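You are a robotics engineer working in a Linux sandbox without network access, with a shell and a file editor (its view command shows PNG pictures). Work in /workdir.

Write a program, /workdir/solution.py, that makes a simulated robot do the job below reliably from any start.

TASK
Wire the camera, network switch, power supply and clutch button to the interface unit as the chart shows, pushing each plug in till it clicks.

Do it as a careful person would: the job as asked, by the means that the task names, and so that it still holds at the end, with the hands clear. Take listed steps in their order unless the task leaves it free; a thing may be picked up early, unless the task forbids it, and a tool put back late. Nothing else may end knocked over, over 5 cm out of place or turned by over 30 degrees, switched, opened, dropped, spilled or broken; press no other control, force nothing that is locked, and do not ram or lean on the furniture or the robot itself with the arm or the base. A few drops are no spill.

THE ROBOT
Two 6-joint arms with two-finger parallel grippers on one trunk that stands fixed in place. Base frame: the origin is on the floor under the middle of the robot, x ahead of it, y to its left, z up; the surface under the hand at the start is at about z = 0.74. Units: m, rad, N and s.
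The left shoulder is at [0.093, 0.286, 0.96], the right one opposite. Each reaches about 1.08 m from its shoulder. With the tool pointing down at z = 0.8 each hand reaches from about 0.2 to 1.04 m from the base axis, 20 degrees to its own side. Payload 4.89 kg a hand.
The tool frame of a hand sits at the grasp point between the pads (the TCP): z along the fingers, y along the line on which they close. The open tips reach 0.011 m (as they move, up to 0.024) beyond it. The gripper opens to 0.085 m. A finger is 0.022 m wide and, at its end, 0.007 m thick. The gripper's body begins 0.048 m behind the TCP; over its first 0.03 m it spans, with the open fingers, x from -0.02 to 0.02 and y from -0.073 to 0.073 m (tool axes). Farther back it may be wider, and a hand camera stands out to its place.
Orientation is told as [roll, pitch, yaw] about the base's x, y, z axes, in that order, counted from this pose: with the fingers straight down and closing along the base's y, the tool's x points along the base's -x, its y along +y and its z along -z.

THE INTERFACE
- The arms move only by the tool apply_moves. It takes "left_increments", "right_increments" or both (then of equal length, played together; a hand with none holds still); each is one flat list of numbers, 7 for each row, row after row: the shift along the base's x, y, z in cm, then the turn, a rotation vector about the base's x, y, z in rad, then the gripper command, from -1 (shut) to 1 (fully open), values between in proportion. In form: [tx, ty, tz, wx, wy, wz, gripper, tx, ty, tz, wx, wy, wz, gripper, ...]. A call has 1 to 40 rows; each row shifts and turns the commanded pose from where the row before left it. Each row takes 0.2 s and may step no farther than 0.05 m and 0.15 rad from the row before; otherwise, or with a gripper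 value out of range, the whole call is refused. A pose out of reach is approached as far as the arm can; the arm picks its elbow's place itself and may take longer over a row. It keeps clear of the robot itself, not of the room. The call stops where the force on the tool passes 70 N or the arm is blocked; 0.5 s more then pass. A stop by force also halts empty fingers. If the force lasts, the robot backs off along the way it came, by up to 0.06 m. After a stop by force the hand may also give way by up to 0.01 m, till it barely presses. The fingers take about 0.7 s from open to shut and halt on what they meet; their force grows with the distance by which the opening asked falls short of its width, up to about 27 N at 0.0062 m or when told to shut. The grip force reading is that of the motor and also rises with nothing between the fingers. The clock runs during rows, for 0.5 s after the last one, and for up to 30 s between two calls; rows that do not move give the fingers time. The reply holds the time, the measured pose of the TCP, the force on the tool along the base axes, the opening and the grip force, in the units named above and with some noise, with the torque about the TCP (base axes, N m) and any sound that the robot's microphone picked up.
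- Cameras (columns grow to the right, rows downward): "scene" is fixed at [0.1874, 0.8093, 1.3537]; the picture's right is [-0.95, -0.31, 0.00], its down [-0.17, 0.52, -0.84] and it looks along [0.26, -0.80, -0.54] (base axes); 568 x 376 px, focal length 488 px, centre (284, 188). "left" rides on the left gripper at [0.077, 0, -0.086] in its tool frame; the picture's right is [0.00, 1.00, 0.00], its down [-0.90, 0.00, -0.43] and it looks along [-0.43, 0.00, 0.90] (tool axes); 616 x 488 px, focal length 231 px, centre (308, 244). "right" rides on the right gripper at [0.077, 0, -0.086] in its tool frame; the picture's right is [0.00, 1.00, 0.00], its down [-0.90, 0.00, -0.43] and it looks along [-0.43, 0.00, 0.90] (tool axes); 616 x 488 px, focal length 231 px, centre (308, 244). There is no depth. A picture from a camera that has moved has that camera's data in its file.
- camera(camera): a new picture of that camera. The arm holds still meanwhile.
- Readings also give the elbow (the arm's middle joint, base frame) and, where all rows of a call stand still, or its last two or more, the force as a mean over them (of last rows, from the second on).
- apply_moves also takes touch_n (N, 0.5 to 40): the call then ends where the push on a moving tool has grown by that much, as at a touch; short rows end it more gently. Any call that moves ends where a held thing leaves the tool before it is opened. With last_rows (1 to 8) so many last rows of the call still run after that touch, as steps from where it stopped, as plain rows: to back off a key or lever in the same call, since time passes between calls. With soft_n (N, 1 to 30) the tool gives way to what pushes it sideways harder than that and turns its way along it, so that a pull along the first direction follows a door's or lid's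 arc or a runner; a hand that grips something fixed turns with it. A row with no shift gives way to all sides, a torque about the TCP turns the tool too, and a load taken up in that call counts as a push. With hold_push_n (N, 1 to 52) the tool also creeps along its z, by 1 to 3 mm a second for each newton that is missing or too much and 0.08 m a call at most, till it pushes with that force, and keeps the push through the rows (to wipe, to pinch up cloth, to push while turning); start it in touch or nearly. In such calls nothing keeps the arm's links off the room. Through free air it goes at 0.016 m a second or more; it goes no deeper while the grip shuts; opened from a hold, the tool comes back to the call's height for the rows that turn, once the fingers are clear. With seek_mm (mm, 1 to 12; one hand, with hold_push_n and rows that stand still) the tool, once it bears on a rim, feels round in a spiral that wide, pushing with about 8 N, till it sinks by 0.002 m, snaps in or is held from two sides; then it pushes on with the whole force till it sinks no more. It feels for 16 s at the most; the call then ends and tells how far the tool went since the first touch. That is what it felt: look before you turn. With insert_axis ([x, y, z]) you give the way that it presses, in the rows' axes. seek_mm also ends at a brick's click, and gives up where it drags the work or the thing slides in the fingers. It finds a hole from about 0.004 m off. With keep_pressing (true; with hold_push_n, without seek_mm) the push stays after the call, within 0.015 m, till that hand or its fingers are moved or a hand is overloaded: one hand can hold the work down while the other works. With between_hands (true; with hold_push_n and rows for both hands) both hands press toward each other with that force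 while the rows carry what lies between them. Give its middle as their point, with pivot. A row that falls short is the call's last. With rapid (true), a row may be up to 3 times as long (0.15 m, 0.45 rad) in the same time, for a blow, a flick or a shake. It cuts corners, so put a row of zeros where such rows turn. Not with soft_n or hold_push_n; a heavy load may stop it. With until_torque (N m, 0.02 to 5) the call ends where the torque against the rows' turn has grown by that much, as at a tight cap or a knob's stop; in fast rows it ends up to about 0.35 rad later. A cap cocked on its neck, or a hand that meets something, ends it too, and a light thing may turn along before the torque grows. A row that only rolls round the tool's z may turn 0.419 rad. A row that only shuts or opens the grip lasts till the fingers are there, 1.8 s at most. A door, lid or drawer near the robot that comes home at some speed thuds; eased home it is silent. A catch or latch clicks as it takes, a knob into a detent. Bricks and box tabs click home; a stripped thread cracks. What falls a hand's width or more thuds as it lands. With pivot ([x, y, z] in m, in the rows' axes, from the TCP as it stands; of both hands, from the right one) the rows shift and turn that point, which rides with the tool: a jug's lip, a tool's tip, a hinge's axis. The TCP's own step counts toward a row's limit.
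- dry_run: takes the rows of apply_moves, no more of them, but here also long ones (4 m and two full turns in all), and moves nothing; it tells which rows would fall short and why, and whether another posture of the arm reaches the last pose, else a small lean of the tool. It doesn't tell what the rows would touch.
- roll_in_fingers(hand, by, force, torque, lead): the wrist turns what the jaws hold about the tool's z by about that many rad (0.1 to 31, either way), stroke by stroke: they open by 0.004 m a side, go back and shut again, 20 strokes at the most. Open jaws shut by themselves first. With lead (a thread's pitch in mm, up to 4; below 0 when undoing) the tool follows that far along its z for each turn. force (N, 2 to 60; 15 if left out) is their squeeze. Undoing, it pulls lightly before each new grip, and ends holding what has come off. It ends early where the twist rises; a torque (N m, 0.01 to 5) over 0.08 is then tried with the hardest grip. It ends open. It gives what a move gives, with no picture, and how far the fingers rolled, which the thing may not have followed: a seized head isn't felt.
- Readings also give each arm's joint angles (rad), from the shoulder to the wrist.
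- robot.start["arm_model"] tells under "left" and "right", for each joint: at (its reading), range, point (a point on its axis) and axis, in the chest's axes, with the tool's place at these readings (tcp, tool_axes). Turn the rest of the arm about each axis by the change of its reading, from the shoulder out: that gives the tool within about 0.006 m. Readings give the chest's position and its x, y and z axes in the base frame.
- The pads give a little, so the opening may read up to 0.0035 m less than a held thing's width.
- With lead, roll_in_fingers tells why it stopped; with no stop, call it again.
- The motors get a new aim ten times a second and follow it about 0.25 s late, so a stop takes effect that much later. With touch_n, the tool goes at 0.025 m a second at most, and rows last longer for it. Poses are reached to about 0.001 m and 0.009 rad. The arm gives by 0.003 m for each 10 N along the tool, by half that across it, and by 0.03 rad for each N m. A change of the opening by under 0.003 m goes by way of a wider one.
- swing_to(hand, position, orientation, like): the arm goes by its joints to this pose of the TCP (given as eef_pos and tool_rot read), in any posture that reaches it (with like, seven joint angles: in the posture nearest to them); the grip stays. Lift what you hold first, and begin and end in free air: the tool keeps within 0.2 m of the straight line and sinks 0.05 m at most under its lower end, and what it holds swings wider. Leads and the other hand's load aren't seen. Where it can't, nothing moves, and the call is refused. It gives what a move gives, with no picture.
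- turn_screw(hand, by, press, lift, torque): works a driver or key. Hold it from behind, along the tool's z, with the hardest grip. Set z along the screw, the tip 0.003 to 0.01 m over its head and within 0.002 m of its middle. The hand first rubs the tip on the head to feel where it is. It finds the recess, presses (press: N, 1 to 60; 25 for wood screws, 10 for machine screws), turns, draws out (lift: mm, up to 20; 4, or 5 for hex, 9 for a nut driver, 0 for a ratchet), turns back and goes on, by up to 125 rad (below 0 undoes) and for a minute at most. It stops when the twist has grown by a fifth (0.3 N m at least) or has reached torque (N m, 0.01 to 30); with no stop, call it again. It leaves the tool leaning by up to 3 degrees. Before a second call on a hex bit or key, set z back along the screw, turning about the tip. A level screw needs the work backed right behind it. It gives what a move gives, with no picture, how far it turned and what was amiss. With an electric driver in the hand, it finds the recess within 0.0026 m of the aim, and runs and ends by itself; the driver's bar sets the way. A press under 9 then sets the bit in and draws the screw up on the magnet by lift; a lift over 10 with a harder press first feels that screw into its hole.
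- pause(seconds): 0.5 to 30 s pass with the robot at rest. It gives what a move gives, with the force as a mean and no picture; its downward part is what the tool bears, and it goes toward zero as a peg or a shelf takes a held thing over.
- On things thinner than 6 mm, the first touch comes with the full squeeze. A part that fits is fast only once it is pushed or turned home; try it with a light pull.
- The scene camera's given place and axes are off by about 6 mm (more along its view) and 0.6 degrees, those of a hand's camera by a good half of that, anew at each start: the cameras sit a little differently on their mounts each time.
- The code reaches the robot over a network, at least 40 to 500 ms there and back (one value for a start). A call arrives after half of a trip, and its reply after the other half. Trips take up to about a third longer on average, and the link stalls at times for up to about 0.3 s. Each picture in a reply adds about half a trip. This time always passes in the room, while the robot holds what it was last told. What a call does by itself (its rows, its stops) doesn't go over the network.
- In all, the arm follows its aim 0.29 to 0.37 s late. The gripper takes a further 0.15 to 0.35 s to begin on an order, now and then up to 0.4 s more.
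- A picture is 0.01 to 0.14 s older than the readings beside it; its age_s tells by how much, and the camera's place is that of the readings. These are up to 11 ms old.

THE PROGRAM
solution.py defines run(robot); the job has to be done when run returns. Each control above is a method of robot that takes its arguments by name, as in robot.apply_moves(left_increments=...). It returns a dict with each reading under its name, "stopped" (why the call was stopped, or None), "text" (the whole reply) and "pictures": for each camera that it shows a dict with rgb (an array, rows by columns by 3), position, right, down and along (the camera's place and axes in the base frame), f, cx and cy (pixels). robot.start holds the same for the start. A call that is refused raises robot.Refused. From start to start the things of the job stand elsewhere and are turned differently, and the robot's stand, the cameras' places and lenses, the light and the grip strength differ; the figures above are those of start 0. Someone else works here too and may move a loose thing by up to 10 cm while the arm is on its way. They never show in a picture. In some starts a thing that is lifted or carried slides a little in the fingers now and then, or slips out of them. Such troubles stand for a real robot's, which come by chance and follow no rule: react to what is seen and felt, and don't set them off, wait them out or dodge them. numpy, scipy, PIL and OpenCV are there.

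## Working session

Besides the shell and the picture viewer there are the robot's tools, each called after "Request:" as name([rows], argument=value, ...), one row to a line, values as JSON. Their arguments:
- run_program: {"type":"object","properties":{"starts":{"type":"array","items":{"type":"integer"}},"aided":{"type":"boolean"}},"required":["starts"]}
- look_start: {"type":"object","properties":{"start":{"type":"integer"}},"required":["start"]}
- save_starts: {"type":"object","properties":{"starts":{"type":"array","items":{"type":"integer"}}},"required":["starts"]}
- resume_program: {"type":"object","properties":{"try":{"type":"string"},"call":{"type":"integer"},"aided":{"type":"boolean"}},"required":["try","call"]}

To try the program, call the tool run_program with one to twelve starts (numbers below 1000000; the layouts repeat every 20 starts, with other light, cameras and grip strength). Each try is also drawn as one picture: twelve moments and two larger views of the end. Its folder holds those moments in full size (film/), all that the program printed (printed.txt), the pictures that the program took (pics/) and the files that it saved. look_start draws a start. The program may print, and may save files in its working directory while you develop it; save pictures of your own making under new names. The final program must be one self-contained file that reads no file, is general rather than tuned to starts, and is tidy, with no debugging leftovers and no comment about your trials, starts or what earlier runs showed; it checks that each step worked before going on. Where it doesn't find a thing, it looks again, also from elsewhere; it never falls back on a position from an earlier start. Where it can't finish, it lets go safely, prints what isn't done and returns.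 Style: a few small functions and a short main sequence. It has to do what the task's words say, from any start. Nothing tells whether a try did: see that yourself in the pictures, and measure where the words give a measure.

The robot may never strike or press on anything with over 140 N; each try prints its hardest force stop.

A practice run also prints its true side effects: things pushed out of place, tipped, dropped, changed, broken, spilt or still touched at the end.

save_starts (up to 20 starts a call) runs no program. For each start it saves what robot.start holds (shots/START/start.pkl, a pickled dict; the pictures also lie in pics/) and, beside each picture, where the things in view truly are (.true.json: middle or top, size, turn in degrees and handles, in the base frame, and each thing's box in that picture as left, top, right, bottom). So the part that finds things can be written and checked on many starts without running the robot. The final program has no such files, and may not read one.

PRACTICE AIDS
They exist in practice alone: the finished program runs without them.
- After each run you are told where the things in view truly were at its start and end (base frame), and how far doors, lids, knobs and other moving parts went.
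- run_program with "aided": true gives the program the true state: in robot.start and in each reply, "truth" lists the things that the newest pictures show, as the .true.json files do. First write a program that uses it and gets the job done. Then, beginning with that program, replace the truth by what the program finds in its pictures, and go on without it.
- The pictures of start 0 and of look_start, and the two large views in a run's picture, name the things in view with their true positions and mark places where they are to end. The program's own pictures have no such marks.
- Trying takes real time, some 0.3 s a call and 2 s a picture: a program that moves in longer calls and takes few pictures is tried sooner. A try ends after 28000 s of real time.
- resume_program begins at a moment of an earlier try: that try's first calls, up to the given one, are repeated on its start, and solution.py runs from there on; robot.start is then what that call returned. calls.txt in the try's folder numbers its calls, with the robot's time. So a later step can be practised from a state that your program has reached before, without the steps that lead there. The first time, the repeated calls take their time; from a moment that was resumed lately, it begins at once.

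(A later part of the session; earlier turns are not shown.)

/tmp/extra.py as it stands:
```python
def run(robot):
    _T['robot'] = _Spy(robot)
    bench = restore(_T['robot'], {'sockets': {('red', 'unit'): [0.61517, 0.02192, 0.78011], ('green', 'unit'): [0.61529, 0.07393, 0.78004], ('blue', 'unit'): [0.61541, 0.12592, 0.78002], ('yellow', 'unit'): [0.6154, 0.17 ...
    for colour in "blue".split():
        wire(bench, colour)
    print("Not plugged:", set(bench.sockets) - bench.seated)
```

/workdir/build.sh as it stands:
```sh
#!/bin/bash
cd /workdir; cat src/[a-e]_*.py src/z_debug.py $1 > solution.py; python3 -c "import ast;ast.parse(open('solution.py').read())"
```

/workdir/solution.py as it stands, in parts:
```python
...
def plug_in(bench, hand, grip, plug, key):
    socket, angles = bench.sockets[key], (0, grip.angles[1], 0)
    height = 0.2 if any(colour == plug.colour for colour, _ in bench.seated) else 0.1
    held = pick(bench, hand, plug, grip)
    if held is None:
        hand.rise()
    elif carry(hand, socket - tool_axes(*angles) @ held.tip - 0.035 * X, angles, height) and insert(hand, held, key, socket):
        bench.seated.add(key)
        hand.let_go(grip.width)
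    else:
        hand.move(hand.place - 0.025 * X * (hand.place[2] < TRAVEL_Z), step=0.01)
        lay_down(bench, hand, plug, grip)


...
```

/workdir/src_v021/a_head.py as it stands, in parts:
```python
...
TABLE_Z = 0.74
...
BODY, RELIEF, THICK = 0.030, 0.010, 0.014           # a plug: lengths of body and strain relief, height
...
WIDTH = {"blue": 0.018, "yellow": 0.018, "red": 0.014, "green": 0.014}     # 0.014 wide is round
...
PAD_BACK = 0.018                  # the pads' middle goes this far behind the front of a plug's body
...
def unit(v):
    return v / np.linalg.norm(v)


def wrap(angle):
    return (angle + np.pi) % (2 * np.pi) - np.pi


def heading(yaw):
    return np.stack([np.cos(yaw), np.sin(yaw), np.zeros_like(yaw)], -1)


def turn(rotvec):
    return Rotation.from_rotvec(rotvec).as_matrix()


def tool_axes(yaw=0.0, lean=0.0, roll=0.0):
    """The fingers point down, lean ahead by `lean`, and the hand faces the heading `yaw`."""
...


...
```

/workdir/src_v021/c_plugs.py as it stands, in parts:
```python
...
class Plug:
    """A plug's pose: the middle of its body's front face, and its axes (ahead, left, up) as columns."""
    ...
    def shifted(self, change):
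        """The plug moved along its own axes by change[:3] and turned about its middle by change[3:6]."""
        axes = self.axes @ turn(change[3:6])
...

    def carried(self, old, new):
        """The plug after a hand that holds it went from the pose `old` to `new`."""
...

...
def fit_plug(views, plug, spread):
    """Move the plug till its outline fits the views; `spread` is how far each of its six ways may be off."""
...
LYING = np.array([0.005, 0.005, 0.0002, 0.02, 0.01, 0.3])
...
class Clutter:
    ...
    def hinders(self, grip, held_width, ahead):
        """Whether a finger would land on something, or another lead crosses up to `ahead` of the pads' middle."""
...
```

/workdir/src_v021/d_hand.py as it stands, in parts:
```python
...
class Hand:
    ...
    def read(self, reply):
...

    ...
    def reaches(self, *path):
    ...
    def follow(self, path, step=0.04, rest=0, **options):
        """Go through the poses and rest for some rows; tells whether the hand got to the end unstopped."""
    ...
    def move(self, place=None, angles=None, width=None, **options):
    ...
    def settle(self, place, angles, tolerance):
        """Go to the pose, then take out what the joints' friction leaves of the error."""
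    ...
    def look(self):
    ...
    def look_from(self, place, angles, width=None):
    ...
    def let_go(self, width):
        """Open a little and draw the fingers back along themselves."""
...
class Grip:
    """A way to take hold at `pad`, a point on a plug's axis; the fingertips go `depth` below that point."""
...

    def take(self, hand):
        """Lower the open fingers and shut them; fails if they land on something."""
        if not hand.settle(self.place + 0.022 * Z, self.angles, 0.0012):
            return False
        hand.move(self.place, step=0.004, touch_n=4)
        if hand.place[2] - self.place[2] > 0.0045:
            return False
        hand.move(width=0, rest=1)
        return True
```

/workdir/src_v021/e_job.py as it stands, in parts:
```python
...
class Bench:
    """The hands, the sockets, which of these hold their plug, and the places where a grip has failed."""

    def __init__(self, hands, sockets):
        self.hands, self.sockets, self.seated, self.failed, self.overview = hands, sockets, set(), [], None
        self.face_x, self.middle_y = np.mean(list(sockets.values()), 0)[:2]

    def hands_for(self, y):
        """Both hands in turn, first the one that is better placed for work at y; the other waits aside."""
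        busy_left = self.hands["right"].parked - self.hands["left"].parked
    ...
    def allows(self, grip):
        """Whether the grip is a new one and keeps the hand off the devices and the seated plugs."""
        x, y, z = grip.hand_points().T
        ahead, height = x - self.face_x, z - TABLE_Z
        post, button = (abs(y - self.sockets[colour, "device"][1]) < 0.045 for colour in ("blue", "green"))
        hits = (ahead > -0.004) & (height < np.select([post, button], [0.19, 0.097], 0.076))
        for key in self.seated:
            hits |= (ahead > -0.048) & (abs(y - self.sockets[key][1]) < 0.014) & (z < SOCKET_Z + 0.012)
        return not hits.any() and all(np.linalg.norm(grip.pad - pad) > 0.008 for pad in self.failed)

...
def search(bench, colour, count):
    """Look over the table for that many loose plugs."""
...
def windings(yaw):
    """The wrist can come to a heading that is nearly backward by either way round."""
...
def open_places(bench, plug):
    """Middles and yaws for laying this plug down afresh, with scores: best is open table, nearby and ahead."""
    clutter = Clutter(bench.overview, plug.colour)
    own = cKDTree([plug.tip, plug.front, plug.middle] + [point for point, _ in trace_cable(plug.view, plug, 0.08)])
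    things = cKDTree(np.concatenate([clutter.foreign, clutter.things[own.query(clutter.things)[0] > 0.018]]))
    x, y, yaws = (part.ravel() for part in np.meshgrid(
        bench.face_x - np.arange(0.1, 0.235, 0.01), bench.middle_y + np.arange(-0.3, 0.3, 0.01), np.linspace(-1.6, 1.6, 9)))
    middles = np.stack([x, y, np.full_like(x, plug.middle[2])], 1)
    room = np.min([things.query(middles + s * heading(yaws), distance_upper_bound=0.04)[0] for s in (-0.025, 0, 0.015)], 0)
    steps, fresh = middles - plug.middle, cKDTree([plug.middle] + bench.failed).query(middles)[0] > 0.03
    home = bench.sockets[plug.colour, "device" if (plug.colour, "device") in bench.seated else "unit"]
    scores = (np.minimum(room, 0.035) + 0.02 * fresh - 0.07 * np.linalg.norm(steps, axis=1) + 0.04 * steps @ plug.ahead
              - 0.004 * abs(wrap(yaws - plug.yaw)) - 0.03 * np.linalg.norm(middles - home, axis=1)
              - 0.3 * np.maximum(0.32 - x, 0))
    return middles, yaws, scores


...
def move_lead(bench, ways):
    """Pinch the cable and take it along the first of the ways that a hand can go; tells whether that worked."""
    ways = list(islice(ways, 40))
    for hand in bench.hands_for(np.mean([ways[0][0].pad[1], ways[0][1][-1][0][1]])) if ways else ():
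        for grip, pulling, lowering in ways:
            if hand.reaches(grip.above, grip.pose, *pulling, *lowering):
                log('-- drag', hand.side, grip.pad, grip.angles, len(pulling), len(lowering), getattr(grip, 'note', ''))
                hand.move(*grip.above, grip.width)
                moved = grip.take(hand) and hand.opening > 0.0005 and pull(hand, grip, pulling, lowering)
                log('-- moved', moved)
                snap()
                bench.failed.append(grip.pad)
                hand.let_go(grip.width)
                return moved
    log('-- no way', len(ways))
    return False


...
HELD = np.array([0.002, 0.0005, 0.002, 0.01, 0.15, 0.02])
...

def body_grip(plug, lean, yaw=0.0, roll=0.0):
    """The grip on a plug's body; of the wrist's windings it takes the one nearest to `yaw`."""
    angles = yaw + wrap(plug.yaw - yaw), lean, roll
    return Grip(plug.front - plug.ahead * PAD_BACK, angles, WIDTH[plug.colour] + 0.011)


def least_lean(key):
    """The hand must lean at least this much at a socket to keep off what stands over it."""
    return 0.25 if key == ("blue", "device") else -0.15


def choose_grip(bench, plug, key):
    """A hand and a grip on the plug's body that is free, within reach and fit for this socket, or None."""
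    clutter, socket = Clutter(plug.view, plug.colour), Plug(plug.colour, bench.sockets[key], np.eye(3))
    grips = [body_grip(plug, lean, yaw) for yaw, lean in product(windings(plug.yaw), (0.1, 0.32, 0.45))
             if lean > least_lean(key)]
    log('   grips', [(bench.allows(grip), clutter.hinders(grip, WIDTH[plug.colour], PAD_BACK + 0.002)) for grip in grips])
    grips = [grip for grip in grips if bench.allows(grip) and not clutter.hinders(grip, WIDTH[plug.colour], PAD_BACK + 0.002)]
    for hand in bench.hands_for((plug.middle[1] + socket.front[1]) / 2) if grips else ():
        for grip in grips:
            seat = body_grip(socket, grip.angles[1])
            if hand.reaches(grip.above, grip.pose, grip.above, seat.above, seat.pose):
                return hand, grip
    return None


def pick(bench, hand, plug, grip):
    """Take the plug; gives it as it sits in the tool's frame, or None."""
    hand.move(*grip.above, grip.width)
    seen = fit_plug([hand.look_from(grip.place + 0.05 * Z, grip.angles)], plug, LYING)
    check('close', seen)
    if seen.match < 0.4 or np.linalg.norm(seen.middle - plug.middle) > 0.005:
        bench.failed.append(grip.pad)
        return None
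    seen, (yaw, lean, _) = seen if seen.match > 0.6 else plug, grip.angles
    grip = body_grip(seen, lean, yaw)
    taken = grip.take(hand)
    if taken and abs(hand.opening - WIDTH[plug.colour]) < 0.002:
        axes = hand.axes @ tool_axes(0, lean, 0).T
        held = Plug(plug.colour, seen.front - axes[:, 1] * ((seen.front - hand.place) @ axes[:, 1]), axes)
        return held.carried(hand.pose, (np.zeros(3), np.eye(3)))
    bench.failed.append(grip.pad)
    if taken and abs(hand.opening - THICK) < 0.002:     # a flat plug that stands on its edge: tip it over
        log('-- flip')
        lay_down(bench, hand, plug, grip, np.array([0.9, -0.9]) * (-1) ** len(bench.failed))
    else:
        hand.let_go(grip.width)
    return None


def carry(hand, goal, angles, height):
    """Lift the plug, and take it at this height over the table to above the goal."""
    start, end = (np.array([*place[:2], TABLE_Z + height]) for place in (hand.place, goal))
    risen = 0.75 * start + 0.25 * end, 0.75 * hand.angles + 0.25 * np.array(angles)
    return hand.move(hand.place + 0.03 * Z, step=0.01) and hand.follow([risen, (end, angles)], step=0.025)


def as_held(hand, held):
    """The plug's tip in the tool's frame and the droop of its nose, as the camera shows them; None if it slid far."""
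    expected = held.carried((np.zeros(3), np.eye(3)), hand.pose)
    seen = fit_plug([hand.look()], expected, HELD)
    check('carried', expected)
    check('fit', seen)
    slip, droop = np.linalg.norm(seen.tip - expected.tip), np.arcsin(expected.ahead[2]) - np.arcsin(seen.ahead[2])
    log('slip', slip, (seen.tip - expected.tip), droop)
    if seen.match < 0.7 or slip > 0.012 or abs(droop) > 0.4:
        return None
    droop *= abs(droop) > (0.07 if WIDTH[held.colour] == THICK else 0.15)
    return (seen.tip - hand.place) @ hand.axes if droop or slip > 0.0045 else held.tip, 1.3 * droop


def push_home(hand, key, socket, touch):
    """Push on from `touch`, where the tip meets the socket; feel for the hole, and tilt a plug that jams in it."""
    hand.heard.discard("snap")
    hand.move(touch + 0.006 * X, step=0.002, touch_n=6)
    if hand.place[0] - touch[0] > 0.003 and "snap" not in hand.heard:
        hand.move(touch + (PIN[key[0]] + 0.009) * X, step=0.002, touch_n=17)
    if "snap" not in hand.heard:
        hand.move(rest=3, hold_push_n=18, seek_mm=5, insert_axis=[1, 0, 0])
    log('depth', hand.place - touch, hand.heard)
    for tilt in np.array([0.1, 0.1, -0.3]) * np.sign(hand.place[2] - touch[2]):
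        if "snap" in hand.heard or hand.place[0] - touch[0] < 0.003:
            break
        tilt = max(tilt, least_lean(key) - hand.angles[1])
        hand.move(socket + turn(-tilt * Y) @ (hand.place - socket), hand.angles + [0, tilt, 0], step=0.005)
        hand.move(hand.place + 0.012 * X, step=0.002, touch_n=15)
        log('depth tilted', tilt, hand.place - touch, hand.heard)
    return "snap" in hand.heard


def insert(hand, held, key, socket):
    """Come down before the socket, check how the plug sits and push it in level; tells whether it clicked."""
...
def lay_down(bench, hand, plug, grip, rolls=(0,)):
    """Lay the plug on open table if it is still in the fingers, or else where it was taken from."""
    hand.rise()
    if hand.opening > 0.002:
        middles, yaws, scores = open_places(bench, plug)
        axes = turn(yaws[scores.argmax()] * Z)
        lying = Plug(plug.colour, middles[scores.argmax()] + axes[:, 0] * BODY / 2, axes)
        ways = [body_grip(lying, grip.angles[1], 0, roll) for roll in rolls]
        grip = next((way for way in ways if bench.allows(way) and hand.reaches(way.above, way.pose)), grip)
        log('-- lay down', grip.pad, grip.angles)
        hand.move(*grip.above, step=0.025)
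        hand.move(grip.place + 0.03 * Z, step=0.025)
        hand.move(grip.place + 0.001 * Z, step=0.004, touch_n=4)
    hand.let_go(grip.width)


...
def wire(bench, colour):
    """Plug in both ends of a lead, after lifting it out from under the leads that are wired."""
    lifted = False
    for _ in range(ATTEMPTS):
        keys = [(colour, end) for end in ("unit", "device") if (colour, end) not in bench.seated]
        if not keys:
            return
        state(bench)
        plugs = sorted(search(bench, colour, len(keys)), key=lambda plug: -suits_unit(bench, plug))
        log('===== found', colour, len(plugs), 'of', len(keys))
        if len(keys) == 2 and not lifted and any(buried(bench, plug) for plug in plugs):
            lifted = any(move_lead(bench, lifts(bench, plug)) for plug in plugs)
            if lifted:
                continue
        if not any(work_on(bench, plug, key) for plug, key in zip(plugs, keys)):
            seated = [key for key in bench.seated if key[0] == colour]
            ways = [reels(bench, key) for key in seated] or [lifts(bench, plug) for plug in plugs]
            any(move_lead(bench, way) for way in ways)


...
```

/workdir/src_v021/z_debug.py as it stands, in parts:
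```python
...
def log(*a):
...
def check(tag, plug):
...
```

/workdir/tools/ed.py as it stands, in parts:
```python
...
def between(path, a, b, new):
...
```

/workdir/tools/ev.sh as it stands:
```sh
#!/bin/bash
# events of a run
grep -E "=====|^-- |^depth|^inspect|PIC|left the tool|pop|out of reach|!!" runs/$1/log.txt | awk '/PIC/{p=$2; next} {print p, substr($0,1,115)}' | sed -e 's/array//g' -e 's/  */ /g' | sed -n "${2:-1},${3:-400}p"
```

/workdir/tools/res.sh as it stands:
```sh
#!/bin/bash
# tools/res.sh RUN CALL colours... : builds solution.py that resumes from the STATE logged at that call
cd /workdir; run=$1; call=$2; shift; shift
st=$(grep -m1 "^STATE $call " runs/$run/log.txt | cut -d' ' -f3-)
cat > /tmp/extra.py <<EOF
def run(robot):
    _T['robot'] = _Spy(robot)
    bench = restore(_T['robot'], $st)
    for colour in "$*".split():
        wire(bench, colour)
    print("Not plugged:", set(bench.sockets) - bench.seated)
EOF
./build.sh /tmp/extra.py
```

View /workdir/v/a.png

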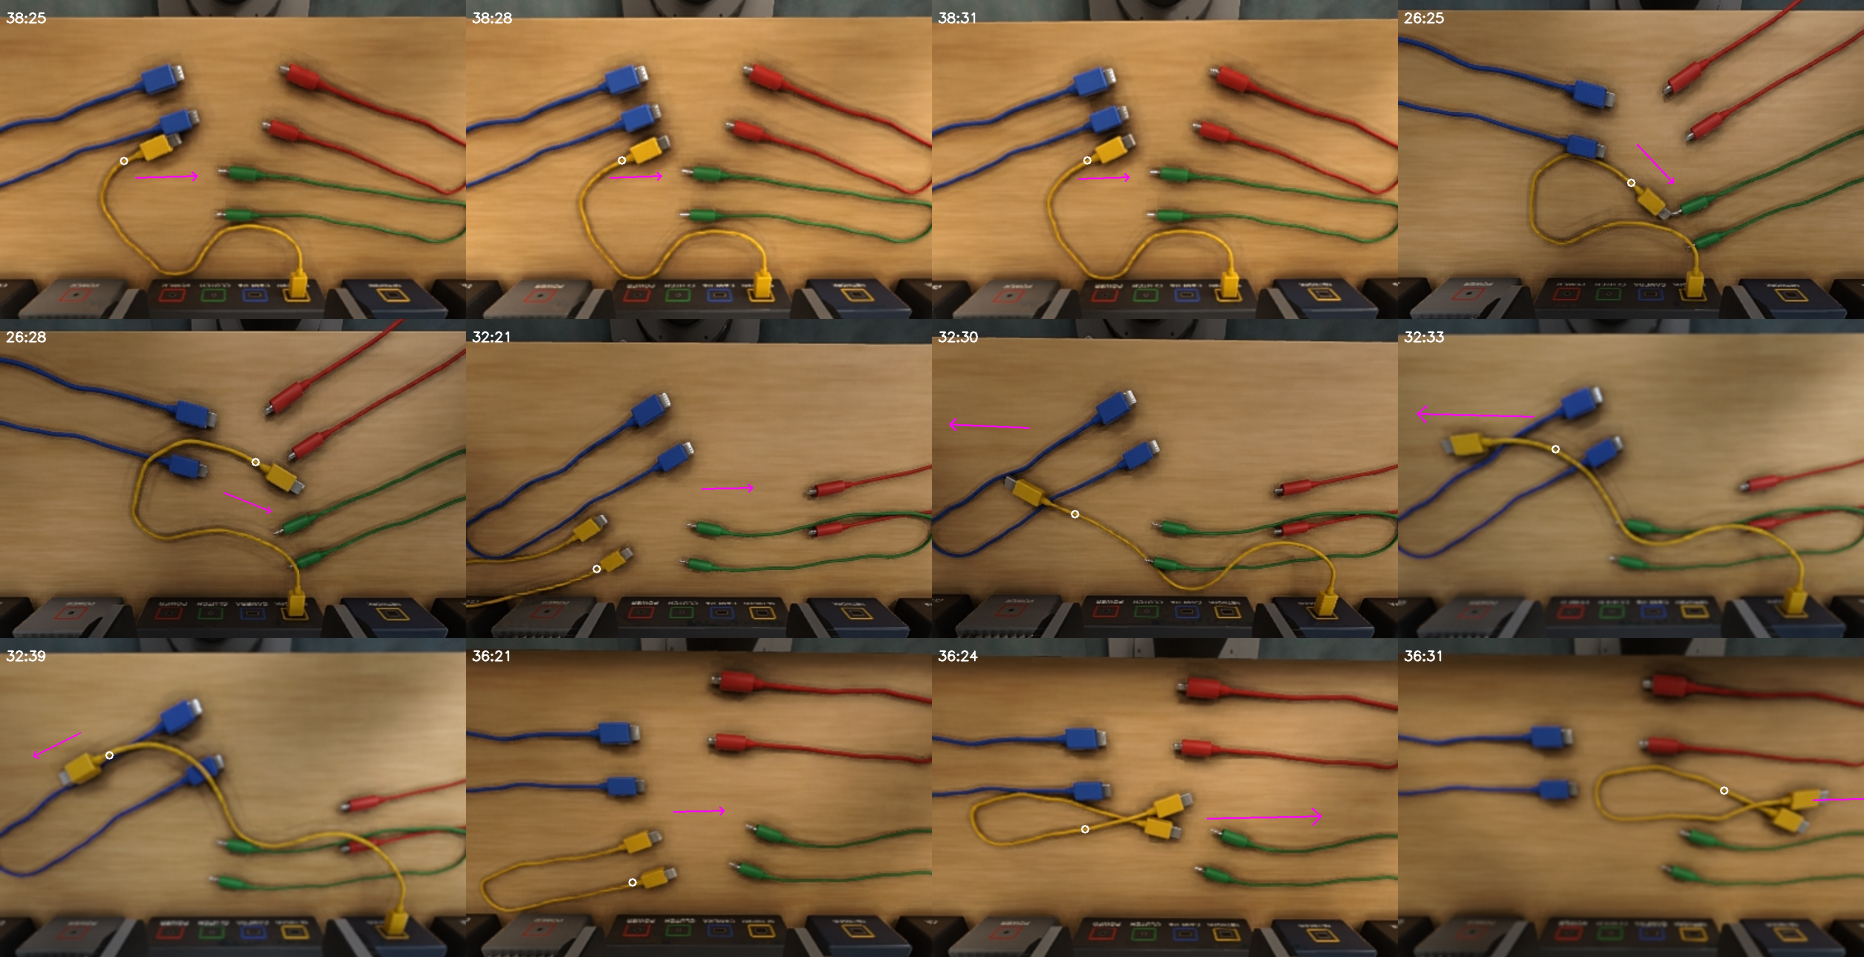

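```bash
cd /workdir && grep -h -B1 "?carried" -A0 runs/021_start*/log.txt >/dev/null; python3 - <<'EOF'
import re,glob,collections
c=collections.Counter()
for f in glob.glob('runs/021_start*/log.txt'):
    L=open(f).read().split('\n')
    for i,l in enumerate(L):
        if '?close' in l:
            for k in L[i+1:i+10]:
                if 'touch_n' in k:
                    m=re.search(r'op (\S+)',L[L.index(k)+1]); c[l.split()[1][0],round(float(m.group(1))*1000,1)]+=1; break
print(sorted(c.items()))
EOF
python3 - <<'EOF'
import sys; sys.path.insert(0,'/workdir')
from tools.ed import *
between(D, "    def take(self, hand):", None, '''    def take(self, hand):
        """Lower the open fingers, slowly at the end, and shut them; fails if they land on something."""
        up = -tool_axes(self.angles[0], 0, self.angles[2])[:, 2]
        if not hand.settle(self.place + 0.022 * up, self.angles, 0.0012):
            return False
        hand.follow([(self.place + height * up, self.angles) for height in np.arange(4, -1, -1) / 1000],
                    step=0.004, touch_n=4)
        if hand.place[2] - self.place[2] > 0.0045:
            return False
        hand.move(width=0, rest=1)
        return True
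''')
sub(J, "and all(np.linalg.norm(grip.pad - pad) > 0.008 for pad in self.failed)",
       "and all(np.linalg.norm((grip.pad - spot) * [1, 1, 3]) > 0.008 for spot in self.tried)")
sub(J, "and the places where a grip has failed.", "and the spots that were tried in vain.")
sub(J, "self.seated, self.failed, self.overview", "self.seated, self.tried, self.overview")
sub(J, "    steps, fresh = middles - plug.middle, cKDTree([plug.middle] + bench.failed).query(middles)[0] > 0.03\n",
       "    steps, fresh = middles - plug.middle, cKDTree([plug.middle] + bench.tried).query(middles)[0] > 0.055\n")
sub(J, "                bench.failed.append(grip.pad)\n                hand.let_go(grip.width)\n                return moved",
       "                bench.tried += [grip.pad, hand.place]\n                hand.let_go(grip.width)\n                return moved")
between(J, "def body_grip(", "def least_lean", '''def body_grip(plug, lean, yaw=0.0, roll=0.0, gap=0.011):
    """The grip on a plug's body; of the wrist's windings it takes the one nearest to `yaw`."""
    pad, angles = plug.front - plug.ahead * PAD_BACK, (yaw + wrap(plug.yaw - yaw), lean, roll)
    return Grip(pad, angles, WIDTH[plug.colour] + gap, depth=min(pad[2] - TABLE_Z - 0.0005, 0.01))


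''')
between(J, "    grips = [body_grip(plug, lean, yaw) for yaw", "    log('   grips'", '''    options = product((0, 0.2, -0.2), (0.011, 0.006), windings(plug.yaw), (0.1, 0.32, 0.45))
    grips = [body_grip(plug, lean, yaw, roll, gap) for roll, gap, yaw, lean in options if lean > least_lean(key)]
''')
sub(J, "    log('   grips', [(bench.allows(grip), clutter.hinders(grip, WIDTH[plug.colour], PAD_BACK + 0.002)) for grip in grips])",
       "    log('   grips', ''.join('AH.'[0 if not bench.allows(grip) else 1 if clutter.hinders(grip, WIDTH[plug.colour], PAD_BACK + 0.002) else 2] for grip in grips))")
between(J, "def pick(", "def carry", '''def holds_squarely(hand, plug):
    return abs(hand.opening - WIDTH[plug.colour]) < 0.0012


def regrip(bench, hand, plug, grip):
    """Roll the hand round a flat plug that its cable has tipped onto a corner, till the fingers meet its sides."""
    for roll in (0.5, -0.5, 0.75, -0.75):
        rolled = body_grip(plug, grip.angles[1], grip.angles[0], roll)
        if not holds_squarely(hand, plug) and bench.allows(rolled) and hand.reaches(rolled.pose, rolled.above):
            hand.move(width=rolled.width, rest=1)
            rolled.take(hand)
            log('-- regrip', roll, hand.opening)


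def pick(bench, hand, plug, grip):
    """Take the plug; gives it as it sits in the tool's frame, or None."""
    hand.move(*grip.above, grip.width)
    seen = fit_plug([hand.look_from(grip.place + 0.05 * Z, grip.angles)], plug, LYING)
    check('close', seen)
    bench.tried.append(grip.pad)
    if seen.match < 0.4 or np.linalg.norm(seen.middle - plug.middle) > 0.005:
        return None
    seen, (yaw, lean, roll) = seen if seen.match > 0.6 else plug, grip.angles
    grip = body_grip(seen, lean, yaw, roll, grip.width - WIDTH[plug.colour])
    taken = grip.take(hand)
    if taken and WIDTH[plug.colour] > THICK and hand.opening > WIDTH[plug.colour] + 0.002:
        seen = seen.shifted(np.array([-0.002, 0, 0.0035, 0, 0, 0]))
        regrip(bench, hand, seen, grip)
    if taken and holds_squarely(hand, plug):
        axes = hand.axes @ tool_axes(0, lean, 0).T
        held = Plug(plug.colour, seen.front - axes[:, 1] * ((seen.front - hand.place) @ axes[:, 1]), axes)
        return held.carried(hand.pose, (np.zeros(3), np.eye(3)))
    if taken and abs(hand.opening - THICK) < 0.002:     # a flat plug that stands on its edge: tip it over
        log('-- flip')
        lay_down(bench, hand, plug, grip, np.array([0.9, -0.9]) * (-1) ** len(bench.tried))
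    else:
        hand.let_go(grip.width)
    return None


''')
between(J, "    seen = fit_plug([hand.look()], expected, HELD)", "def push_home", '''    view = hand.look()
    seen = fit_plug([view], expected, HELD)
    check('carried', expected)
    check('fit', seen)
    droop = np.arcsin(expected.ahead[2]) - np.arcsin(seen.ahead[2])
    log('slip', (seen.tip - expected.tip), droop)
    if seen.match < 0.7 or np.linalg.norm(seen.tip - expected.tip) > 0.012 or abs(droop) > 0.4:
        return None
    if abs(droop) > (0.07 if WIDTH[held.colour] == THICK else 0.15):
        return (seen.tip - hand.place) @ hand.axes, 1.3 * droop
    sight = unit(expected.middle - view.place)
    slip = np.cross(sight, np.cross(seen.middle - expected.middle, sight))
    return held.tip + slip @ hand.axes * (np.linalg.norm(slip) > 0.002), 0


''')
sub(J, "    for tilt in np.array([0.1, 0.1, -0.3]) * np.sign(hand.place[2] - touch[2]):", "    for tilt in (0.1, 0.1, 0.1, -0.4):")
between(J, "        middles, yaws, scores = open_places(bench, plug)\n        axes = turn(yaws[scores.argmax()]", "        grip = next((way for way in ways", '''        middles, yaws, scores = open_places(bench, plug)
        places = [Plug(plug.colour, middles[k] + heading(yaws[k]) * BODY / 2, turn(yaws[k] * Z))
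                  for k in np.argsort(-scores)[:300:30]]
        ways = [body_grip(lying, grip.angles[1], 0, roll) for lying, roll in product(places, rolls)]
''')
sub(J, "    lifted = False\n", "    lifted, bench.tried = False, []\n")
EOF
grep -n "failed" src/*.py; grep -n "^STATE" runs/021_start21/log.txt runs/021_start32/log.txt runs/021_start36/log.txt runs/021_start26/log.txt | cut -c1-60 | awk '{print $1,$2}' | sed 's/runs.021_start//; s/.log.txt:[0-9]*:STATE//' | tr '\n' ';'; grep -E "PIC(35|97|40|96|37) " runs/021_start{32,36,26}/log.txt
```

```text
[(('b', 17.6), 1), (('b', 17.7), 2), (('b', 17.8), 6), (('b', 17.9), 3), (('b', 18.0), 5), (('b', 18.1), 4), (('b', 18.2), 1), (('b', 18.3), 2), (('b', 29.2), 1), (('g', 13.3), 1), (('g', 13.4), 1), (('g', 13.5), 5), (('g', 13.6), 2), (('g', 13.7), 3), (('g', 13.8), 2), (('g', 13.9), 2), (('g', 14.0), 2), (('g', 14.1), 4), (('g', 14.2), 2), (('r', 13.4), 1), (('r', 13.5), 4), (('r', 13.6), 2), (('r', 13.7), 3), (('r', 13.8), 1), (('r', 13.9), 5), (('r', 14.0), 2), (('r', 14.1), 4), (('r', 14.3), 1), (('r', 14.4), 1), (('y', 14.0), 1), (('y', 17.6), 1), (('y', 17.7), 1), (('y', 17.8), 2), (('y', 17.9), 5), (('y', 18.0), 9), (('y', 18.1), 2), (('y', 18.2), 2), (('y', 18.3), 2), (('y', 18.4), 2), (('y', 20.8), 1), (('y', 20.9), 1), (('y', 21.6), 2), (('y', 21.7), 2), (('y', 22.0), 1), (('y', 22.4), 1), (('y', 22.5), 1), (('y', 22.6), 2), (('y', 22.7), 1)]
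21 45;21 63;21 86;21 110;21 134;21 159;21 181;21 205;21 230;21 256;32 45;32 62;32 105;32 123;32 140;32 156;32 171;32 189;32 206;32 220;32 237;32 258;32 285;32 305;32 329;32 355;32 377;32 395;32 413;32 439;32 458;32 489;32 504;32 521;32 536;32 553;32 568;32 585;32 600;32 616;32 631;32 655;32 673;32 689;32 707;32 725;32 743;32 760;32 783;32 802;36 45;36 62;36 80;36 119;36 136;36 154;36 178;36 194;36 211;36 231;36 249;36 266;36 288;36 316;36 343;36 366;36 389;36 412;36 431;36 457;36 487;36 505;36 521;36 541;36 556;36 573;36 588;36 606;26 45;26 68;26 84;26 101;26 119;26 153;26 167;26 183;26 213;26 235;26 258;26 281;26 298;26 321;26 343;26 361;26 384;runs/021_start32/log.txt:#142 PIC35 right
runs/021_start32/log.txt:#148 PIC37 right
runs/021_start32/log.txt:#168 PIC40 scene
runs/021_start32/log.txt:#489 PIC96 left
runs/021_start32/log.txt:#491 PIC97 left
runs/021_start36/log.txt:#151 PIC35 scene
runs/021_start36/log.txt:#158 PIC37 left
runs/021_start36/log.txt:#180 PIC40 left
runs/021_start36/log.txt:#507 PIC96 left
runs/021_start36/log.txt:#509 PIC97 left
runs/021_start26/log.txt:#127 PIC35 right
runs/021_start26/log.txt:#155 PIC37 right
runs/021_start26/log.txt:#169 PIC40 right
```

```bash
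cd /workdir && python3 - <<'EOF'
import sys; sys.path.insert(0,'/workdir')
from tools.ed import *
sub(J, "    lifted, bench.tried = False, []\n", "    lifted = False\n")
sub(J, "        bench.seated.add(key)\n", "        bench.seated.add(key)\n        bench.tried.clear()\n")
EOF
tools/res.sh 021_start32 140 yellow; tail -8 solution.py | cut -c1-150
```

```text
    _T['robot'] = _Spy(robot)
    _run(_T['robot'])
def run(robot):
    _T['robot'] = _Spy(robot)
    bench = restore(_T['robot'], {'sockets': {('red', 'unit'): [0.56536, -0.02806, 0.77983], ('green', 'unit'): [0.56553, 0.02397, 0.77979], ('blue', 
    for colour in "yellow".split():
        wire(bench, colour)
    print("Not plugged:", set(bench.sockets) - bench.seated)
```

Request:
resume_program(try="021_start32", call=140, aided=true)

```text
start 32: the program ran to its end; ended at 697 s after 180 calls; force stops 0; side effects: none; picture: runs/022_start32/film.png
truly, at the start (base frame, m): blue lead middle [0.435, -0.139, 0.743]; blue plug middle [0.382, 0.016, 0.747], turned 28.0 degrees; blue plug middle [0.338, -0.008, 0.747], turned 28.0 degrees; yellow lead middle [0.529, -0.2, 0.75]; yellow plug middle [0.506, -0.064, 0.747], turned 31.0 degrees; yellow plug middle [0.463, -0.09, 0.747], turned 31.0 degrees; red lead middle [0.414, 0.329, 0.743]; red plug middle [0.463, 0.205, 0.747], turned -169.0 degrees; red plug middle [0.414, 0.196, 0.747], turned -169.0 degrees; green lead middle [0.484, 0.212, 0.743]; green plug middle [0.512, 0.045, 0.747], turned 168.0 degrees; green plug middle [0.463, 0.055, 0.747], turned 168.0 degrees; wiring chart middle [0.82, -0.091, 0.873], turned -89.0 degrees
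truly, at the end (base frame, m): blue lead middle [0.433, -0.138, 0.743]; blue plug middle [0.382, 0.016, 0.747], turned 27.0 degrees; yellow lead middle [0.347, 0.108, 0.716]; yellow plug middle [0.551, 0.128, 0.779], turned -90.0 degrees; red lead middle [0.414, 0.33, 0.743]; red plug middle [0.464, 0.206, 0.747], turned -167.0 degrees; red plug middle [0.414, 0.196, 0.747], turned -169.0 degrees; green lead middle [0.484, 0.22, 0.743]; green plug middle [0.49, 0.066, 0.747], turned 152.0 degrees; green plug middle [0.468, 0.057, 0.747], turned 166.0 degrees; new pinion middle [0.4, -0.6, 0.751], turned -90.0 degrees; toothed slide middle [0.375, -0.701, 0.76], turned -90.0 degrees; thumb nut middle [0.53, -0.59, 0.747], turned -90.0 degrees; thumb nut middle [0.53, -0.53, 0.747], turned -90.0 degrees; gear cover middle [0.63, -0.54, 0.76], turned -90.0 degrees; wiring chart middle [0.82, -0.091, 0.873], turned -89.0 degrees
Not plugged: {('blue', 'unit'), ('green', 'device'), ('green', 'unit'), ('red', 'device'), ('red', 'unit'), ('blue', 'device')}
```

```bash
cd /workdir && sed -n '1,60p' runs/022_start32/log.txt | cut -c1-190 | sed -e 's/F \[[^]]*\]//' | grep -v STATE | tail -42
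```

```text
#11 t326/322 r n9 [0.4535, -0.1148, 0.7647] [0.002, -0.098, -1.459]  op 0.0293 {'touch_n': 4}
#12 t328/327 r n2 [0.4533, -0.1147, 0.7651] [0.0, -0.098, -1.459]  op 0.0179 
#13 t330/332 r n4 [0.4533, -0.1145, 0.7946] [0.002, -0.1, -1.459]  op 0.0179 
#14 t334/349 r n17 [0.4975, 0.1286, 0.9393] [-0.003, -0.096, -0.003]  op 0.0183 
#15 t336/358 r n8 [0.5023, 0.128, 0.7899] [-0.003, -0.096, -0.003]  op 0.0183 
#16 PIC4 right
  ?carried yellow at [0.5082 0.1279 0.7718] yaw -0 pitch -0.2 m 0.00 ERR [ 2.2 -0.1 -1.2] yaw 1 true tilt 132 z [0.75, 0.796]
  ?fit yellow at [0.5075 0.1282 0.7702] yaw -0 pitch 5.0 m 0.79 ERR [ 1.5  0.2 -2.8] yaw 1 true tilt 132 z [0.75, 0.796]
slip [-0.0008  0.0002  0.0008] -0.09206210404630867
#17 t338/363 r n2 [0.5284, 0.1278, 0.7984] [-0.002, -0.096, -0.003]  op 0.0183 
#18 t340/367 r n6 [0.5387, 0.1273, 0.7982] [-0.002, -0.096, -0.003]  op 0.0183 {'touch_n': 6}
#19 t342/371 r n9 [0.5405, 0.1279, 0.7977] [0.0, -0.098, 0.0]  op 0.018 {'touch_n': 17} stopped in row 7 (right hand): the force on the tool changed by as much as was aske
#20 t360/407 r n4 [0.5408, 0.127, 0.8021] [-0.014, -0.091, 0.004]  op 0.018 {'hold_push_n': 18, 'seek_mm': 5, 'insert_axis': [1, 0, 0]} the right tool went since the f
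depth [ 0.0078 -0.0009  0.0042] set()
#21 t361/411 r n5 [0.5404, 0.1266, 0.8017] [-0.018, -0.197, 0.005]  op 0.018 
#22 t363/414 r n7 [0.5406, 0.1265, 0.802] [-0.019, -0.192, 0.005]  op 0.018 {'touch_n': 15} stopped in row 5 (right hand): the force on the tool changed by as much as was 
depth tilted 0.1 [ 0.0076 -0.0014  0.0041] set()
#23 t365/416 r n5 [0.5386, 0.1267, 0.7994] [-0.014, -0.298, 0.005]  op 0.018 
#24 t367/419 r n7 [0.5407, 0.1266, 0.7983] [-0.016, -0.293, 0.007]  op 0.018 {'touch_n': 15} stopped in row 7 (right hand): the force on the tool changed by as much as was
depth tilted 0.1 [ 0.0077 -0.0013  0.0004] set()
#25 t368/422 r n4 [0.5387, 0.1269, 0.7964] [-0.017, -0.396, 0.007]  op 0.018 
#26 t370/424 r n6 [0.5411, 0.1268, 0.796] [-0.019, -0.393, 0.01]  op 0.018 {'touch_n': 15} stopped in row 6 (right hand): the force on the tool changed by as much as was 
depth tilted 0.1 [ 0.0081 -0.0011 -0.0019] set()
#27 t374/432 r n17 [0.5415, 0.1277, 0.8048] [-0.019, 0.012, -0.002]  op 0.018 
#28 t376/433 r n3 [0.5436, 0.1278, 0.8028] [-0.021, 0.017, -0.002]  op 0.018 {'touch_n': 15}
depth tilted -0.4 [ 0.0106 -0.0001  0.0049] set()
#29 t377/436 r n4 [0.5199, 0.1277, 0.8043] [-0.017, 0.001, -0.004]  op 0.018 
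#30 t379/439 r n3 [0.5107, 0.1291, 0.901] [-0.017, 0.003, -0.004]  op 0.018 
-- lay down [ 0.4643 -0.0573  0.747 ] [-1.2  0.1  0. ]
#32 t383/448 r n13 [0.4645, -0.0565, 0.8994] [-0.002, -0.106, -1.203]  op 0.018 
#33 t385/450 r n5 [0.4643, -0.0543, 0.7944] [0.0, -0.107, -1.201]  op 0.018 
#34 t387/453 r n8 [0.4646, -0.0556, 0.7819] [-0.002, -0.107, -1.201]  op 0.018 {'touch_n': 4} stopped in row 6 (right hand): the force on the tool changed by as much as was
#35 t388/455 r n2 [0.4642, -0.0555, 0.7809] [0.0, -0.107, -1.201]  op 0.0288 
#36 t390/456 r n4 [0.4616, -0.0503, 0.8298] [0.0, -0.107, -1.201]  op 0.0288 
#37 t391/457 r n2 [0.4512, -0.0505, 0.8988] [0.0, -0.107, -1.201]  op 0.0288 
#38 t395/459 r n14 [0.4448, 0.0496, 0.9591] [0.004, 0.0, 0.0]  op 0.0847 
#39 PIC5 right
  ?survey yellow at [ 0.4668 -0.0618  0.747 ] yaw -87 pitch 0.0 m 0.82 ERR [ 0.9  1.7 -2. ] yaw -160 true tilt 90 z [0.74, 0.758]
  bend [ 0.4667 -0.0603  0.747 ] 0.5999999999999959
===== found yellow 1 of 1
#40 t402/468 r n6 [0.5221, -0.0604, 0.8792] [0.003, 0.199, 0.0]  op 0.0847 
#41 PIC6 right
```

```bash
cd /workdir && sed -n '1,18p' runs/022_start32/log.txt | cut -c1-170 | sed -e 's/F \[[^]]*\]//' | grep -v STATE; tools/ev.sh 022_start32 | cut -c1-110; grep -E "\?(above|fit)" runs/022_start32/log.txt | cut -c1-140; ls runs/022_start32/pics | head -3;  ls runs/022_start32/pics | grep -c png
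```

```text
#1 t306/292 r n17 [0.4454, 0.0494, 0.9589] [-0.004, 0.004, 0.004]  op 0.0847 
#2 PIC1 right
  ?survey yellow at [ 0.4537 -0.1203  0.747 ] yaw -84 pitch 0.0 m 0.88 ERR [ 1.4  0.6 -4. ] yaw 1 true tilt 93 z [0.742, 0.76]
  bend [ 0.4536 -0.1188  0.747 ] -1.05
===== found yellow 1 of 1
#3 t314/305 r n7 [0.5068, -0.1201, 0.8779] [0.003, 0.199, 0.005]  op 0.0847 
#4 PIC2 right
  ?above yellow at [ 0.4531 -0.1182  0.747 ] yaw -83 pitch -0.0 m 0.87 ERR [-0.8  0.2 -4. ] yaw 2 true tilt 93 z [0.742, 0.76]
   grips ..................
===== ('yellow', 'unit') ('right', array([-1.4514,  0.1   ,  0.    ]))
#6 t319/313 r n16 [0.4528, -0.1127, 0.8991] [0.005, -0.098, -1.452]  op 0.0293 
#7 t321/315 r n5 [0.4522, -0.1133, 0.8152] [0.0, -0.099, -1.45]  op 0.0293 
#8 PIC3 right
  ?close yellow at [ 0.4533 -0.1207  0.747 ] yaw -84 pitch -0.0 m 0.91 ERR [ 1.7  0.1 -4. ] yaw 1 true tilt 93 z [0.742, 0.76]
#9 t323/318 r n2 [0.4523, -0.1153, 0.7855] [0.0, -0.099, -1.459]  op 0.0293 
#10 t324/319 r n1 [0.4533, -0.1147, 0.7877] [0.002, -0.099, -1.459]  op 0.0293 
#11 t326/322 r n9 [0.4535, -0.1148, 0.7647] [0.002, -0.098, -1.459]  op 0.0293 {'touch_n': 4}
PIC1 ===== found yellow 1 of 1
PIC2 ===== ('yellow', 'unit') ('right', ([-1.4514, 0.1 , 0. ]))
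PIC4 depth [ 0.0078 -0.0009 0.0042] set()
PIC4 depth tilted 0.1 [ 0.0076 -0.0014 0.0041] set()
PIC4 depth tilted 0.1 [ 0.0077 -0.0013 0.0004] set()
PIC4 depth tilted 0.1 [ 0.0081 -0.0011 -0.0019] set()
PIC4 depth tilted -0.4 [ 0.0106 -0.0001 0.0049] set()
PIC4 -- lay down [ 0.4643 -0.0573 0.747 ] [-1.2 0.1 0. ]
PIC5 ===== found yellow 1 of 1
PIC6 ===== ('yellow', 'unit') ('right', ([-1.553, 0.1 , 0. ]))
PIC7 -- flip
PIC7 -- lay down [ 0.3555 -0.1471 0.747 ] [-1.6 0.1 0.9]
PIC8 ===== found yellow 1 of 1
PIC9 ===== ('yellow', 'unit') ('right', ([-2.0194, 0.1 , 0. ]))
PIC10 -- flip
PIC10 -- lay down [ 0.3455 -0.1771 0.747 ] [-1.6 0.1 -0.9]
PIC11 ===== found yellow 1 of 1
PIC12 ===== ('yellow', 'unit') ('right', ([-1.8423, 0.1 , 0. ]))
PIC13 -- flip
PIC13 -- lay down [ 0.3643 -0.2173 0.747 ] [-1.2 0.1 -0.9]
PIC13 #94 t510/600 r n8 [0.3926, -0.2008, 0.7739] [-0.899, -0.061, -1.122] F [-0.6, 0.2, 0.0] op 0.0141 {'touc
PIC14 ===== found yellow 1 of 1
PIC15 ===== ('yellow', 'unit') ('right', ([-2.242, 0.1 , 0. ]))
PIC16 -- flip
PIC16 -- lay down [ 0.3355 -0.2071 0.747 ] [-1.6 0.1 -0.9]
PIC17 ===== found yellow 1 of 1
PIC18 ===== ('yellow', 'unit') ('right', ([-2.2191, 0.1 , 0. ]))
PIC19 -- flip
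PIC19 -- lay down [0.3455 0.0929 0.747 ] [-1.6 0.1 0.9]
PIC20 ===== found yellow 1 of 1
PIC21 ===== ('yellow', 'unit') BLOCKED
PIC21 -- drag left [0.4421 0.1913 0.743 ] [0.4975 0. 0. ] 4 0 (2, ([0.4254, 0.1199, 0.747 ]), np.float64(0.0)
PIC21 -- moved True
PIC23 ===== found yellow 1 of 1
PIC24 ===== ('yellow', 'unit') ('left', ([-0.5746, 0.1 , 0. ]))
PIC26 depth [ 0.0126 0.0001 -0.0001] {'snap'}
  ?above yellow at [ 0.4531 -0.1182  0.747 ] yaw -83 pitch -0.0 m 0.87 ERR [-0.8  0.2 -4. ] yaw 2 true tilt 93 z [0.742, 0.76]
  ?fit yellow at [0.5075 0.1282 0.7702] yaw -0 pitch 5.0 m 0.79 ERR [ 1.5  0.2 -2.8] yaw 1 true tilt 132 z [0.75, 0.796]
  ?above yellow at [ 0.4656 -0.0605  0.747 ] yaw -89 pitch -0.0 m 0.82 ERR [-0.5  0.6 -2. ] yaw -162 true tilt 90 z [0.74, 0.758]
  ?above yellow at [ 0.3522 -0.1254  0.747 ] yaw -116 pitch -0.0 m 0.84 ERR [-0.6 -0.1 -2. ] yaw 34 true tilt 90 z [0.74, 0.758]
  ?above yellow at [ 0.3606 -0.1548  0.747 ] yaw -106 pitch -0.0 m 0.84 ERR [-1.3  0.2 -2. ] yaw 31 true tilt 90 z [0.74, 0.758]
  ?above yellow at [ 0.3894 -0.2054  0.747 ] yaw -128 pitch -0.0 m 0.87 ERR [-0.7  0.  -3. ] yaw -179 true tilt 90 z [0.74, 0.76]
  ?above yellow at [ 0.3455 -0.1956  0.747 ] yaw -127 pitch -0.0 m 0.87 ERR [-0.6  0.2 -4. ] yaw -179 true tilt 90 z [0.74, 0.762]
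  ?above yellow at [0.4848 0.1952 0.747 ] yaw -3 pitch 0.0 m 0.80 ERR [ -0.2   0.2 -17. ] yaw 9 true tilt 107 z [0.746, 0.781]
  ?above yellow at [0.4212 0.1042 0.747 ] yaw -33 pitch -0.0 m 0.92 ERR [0.1 0.3 0. ] yaw 0 true tilt 90 z [0.74, 0.754]
  ?fit yellow at [0.5115 0.1282 0.7699] yaw -0 pitch -2.6 m 0.88 ERR [ 2.5  0.2 -2.1] yaw -0 true tilt 92 z [0.764, 0.78]
174_right.json
174_right.png
177_right.json
26
```

```bash
cd /workdir && python3 tools/pmm.py 022 5 0.62 32:2t 32:3t 32:4c 32:6t 32:7t 32:9t 32:10t 32:12t 32:13t 32:15t 32:18t 32:20t 32:21t 32:24t 32:26c; grep "#94 " runs/022_start32/log.txt | cut -c100-330
```

```text
'touch_n': 4} heard: pop
```

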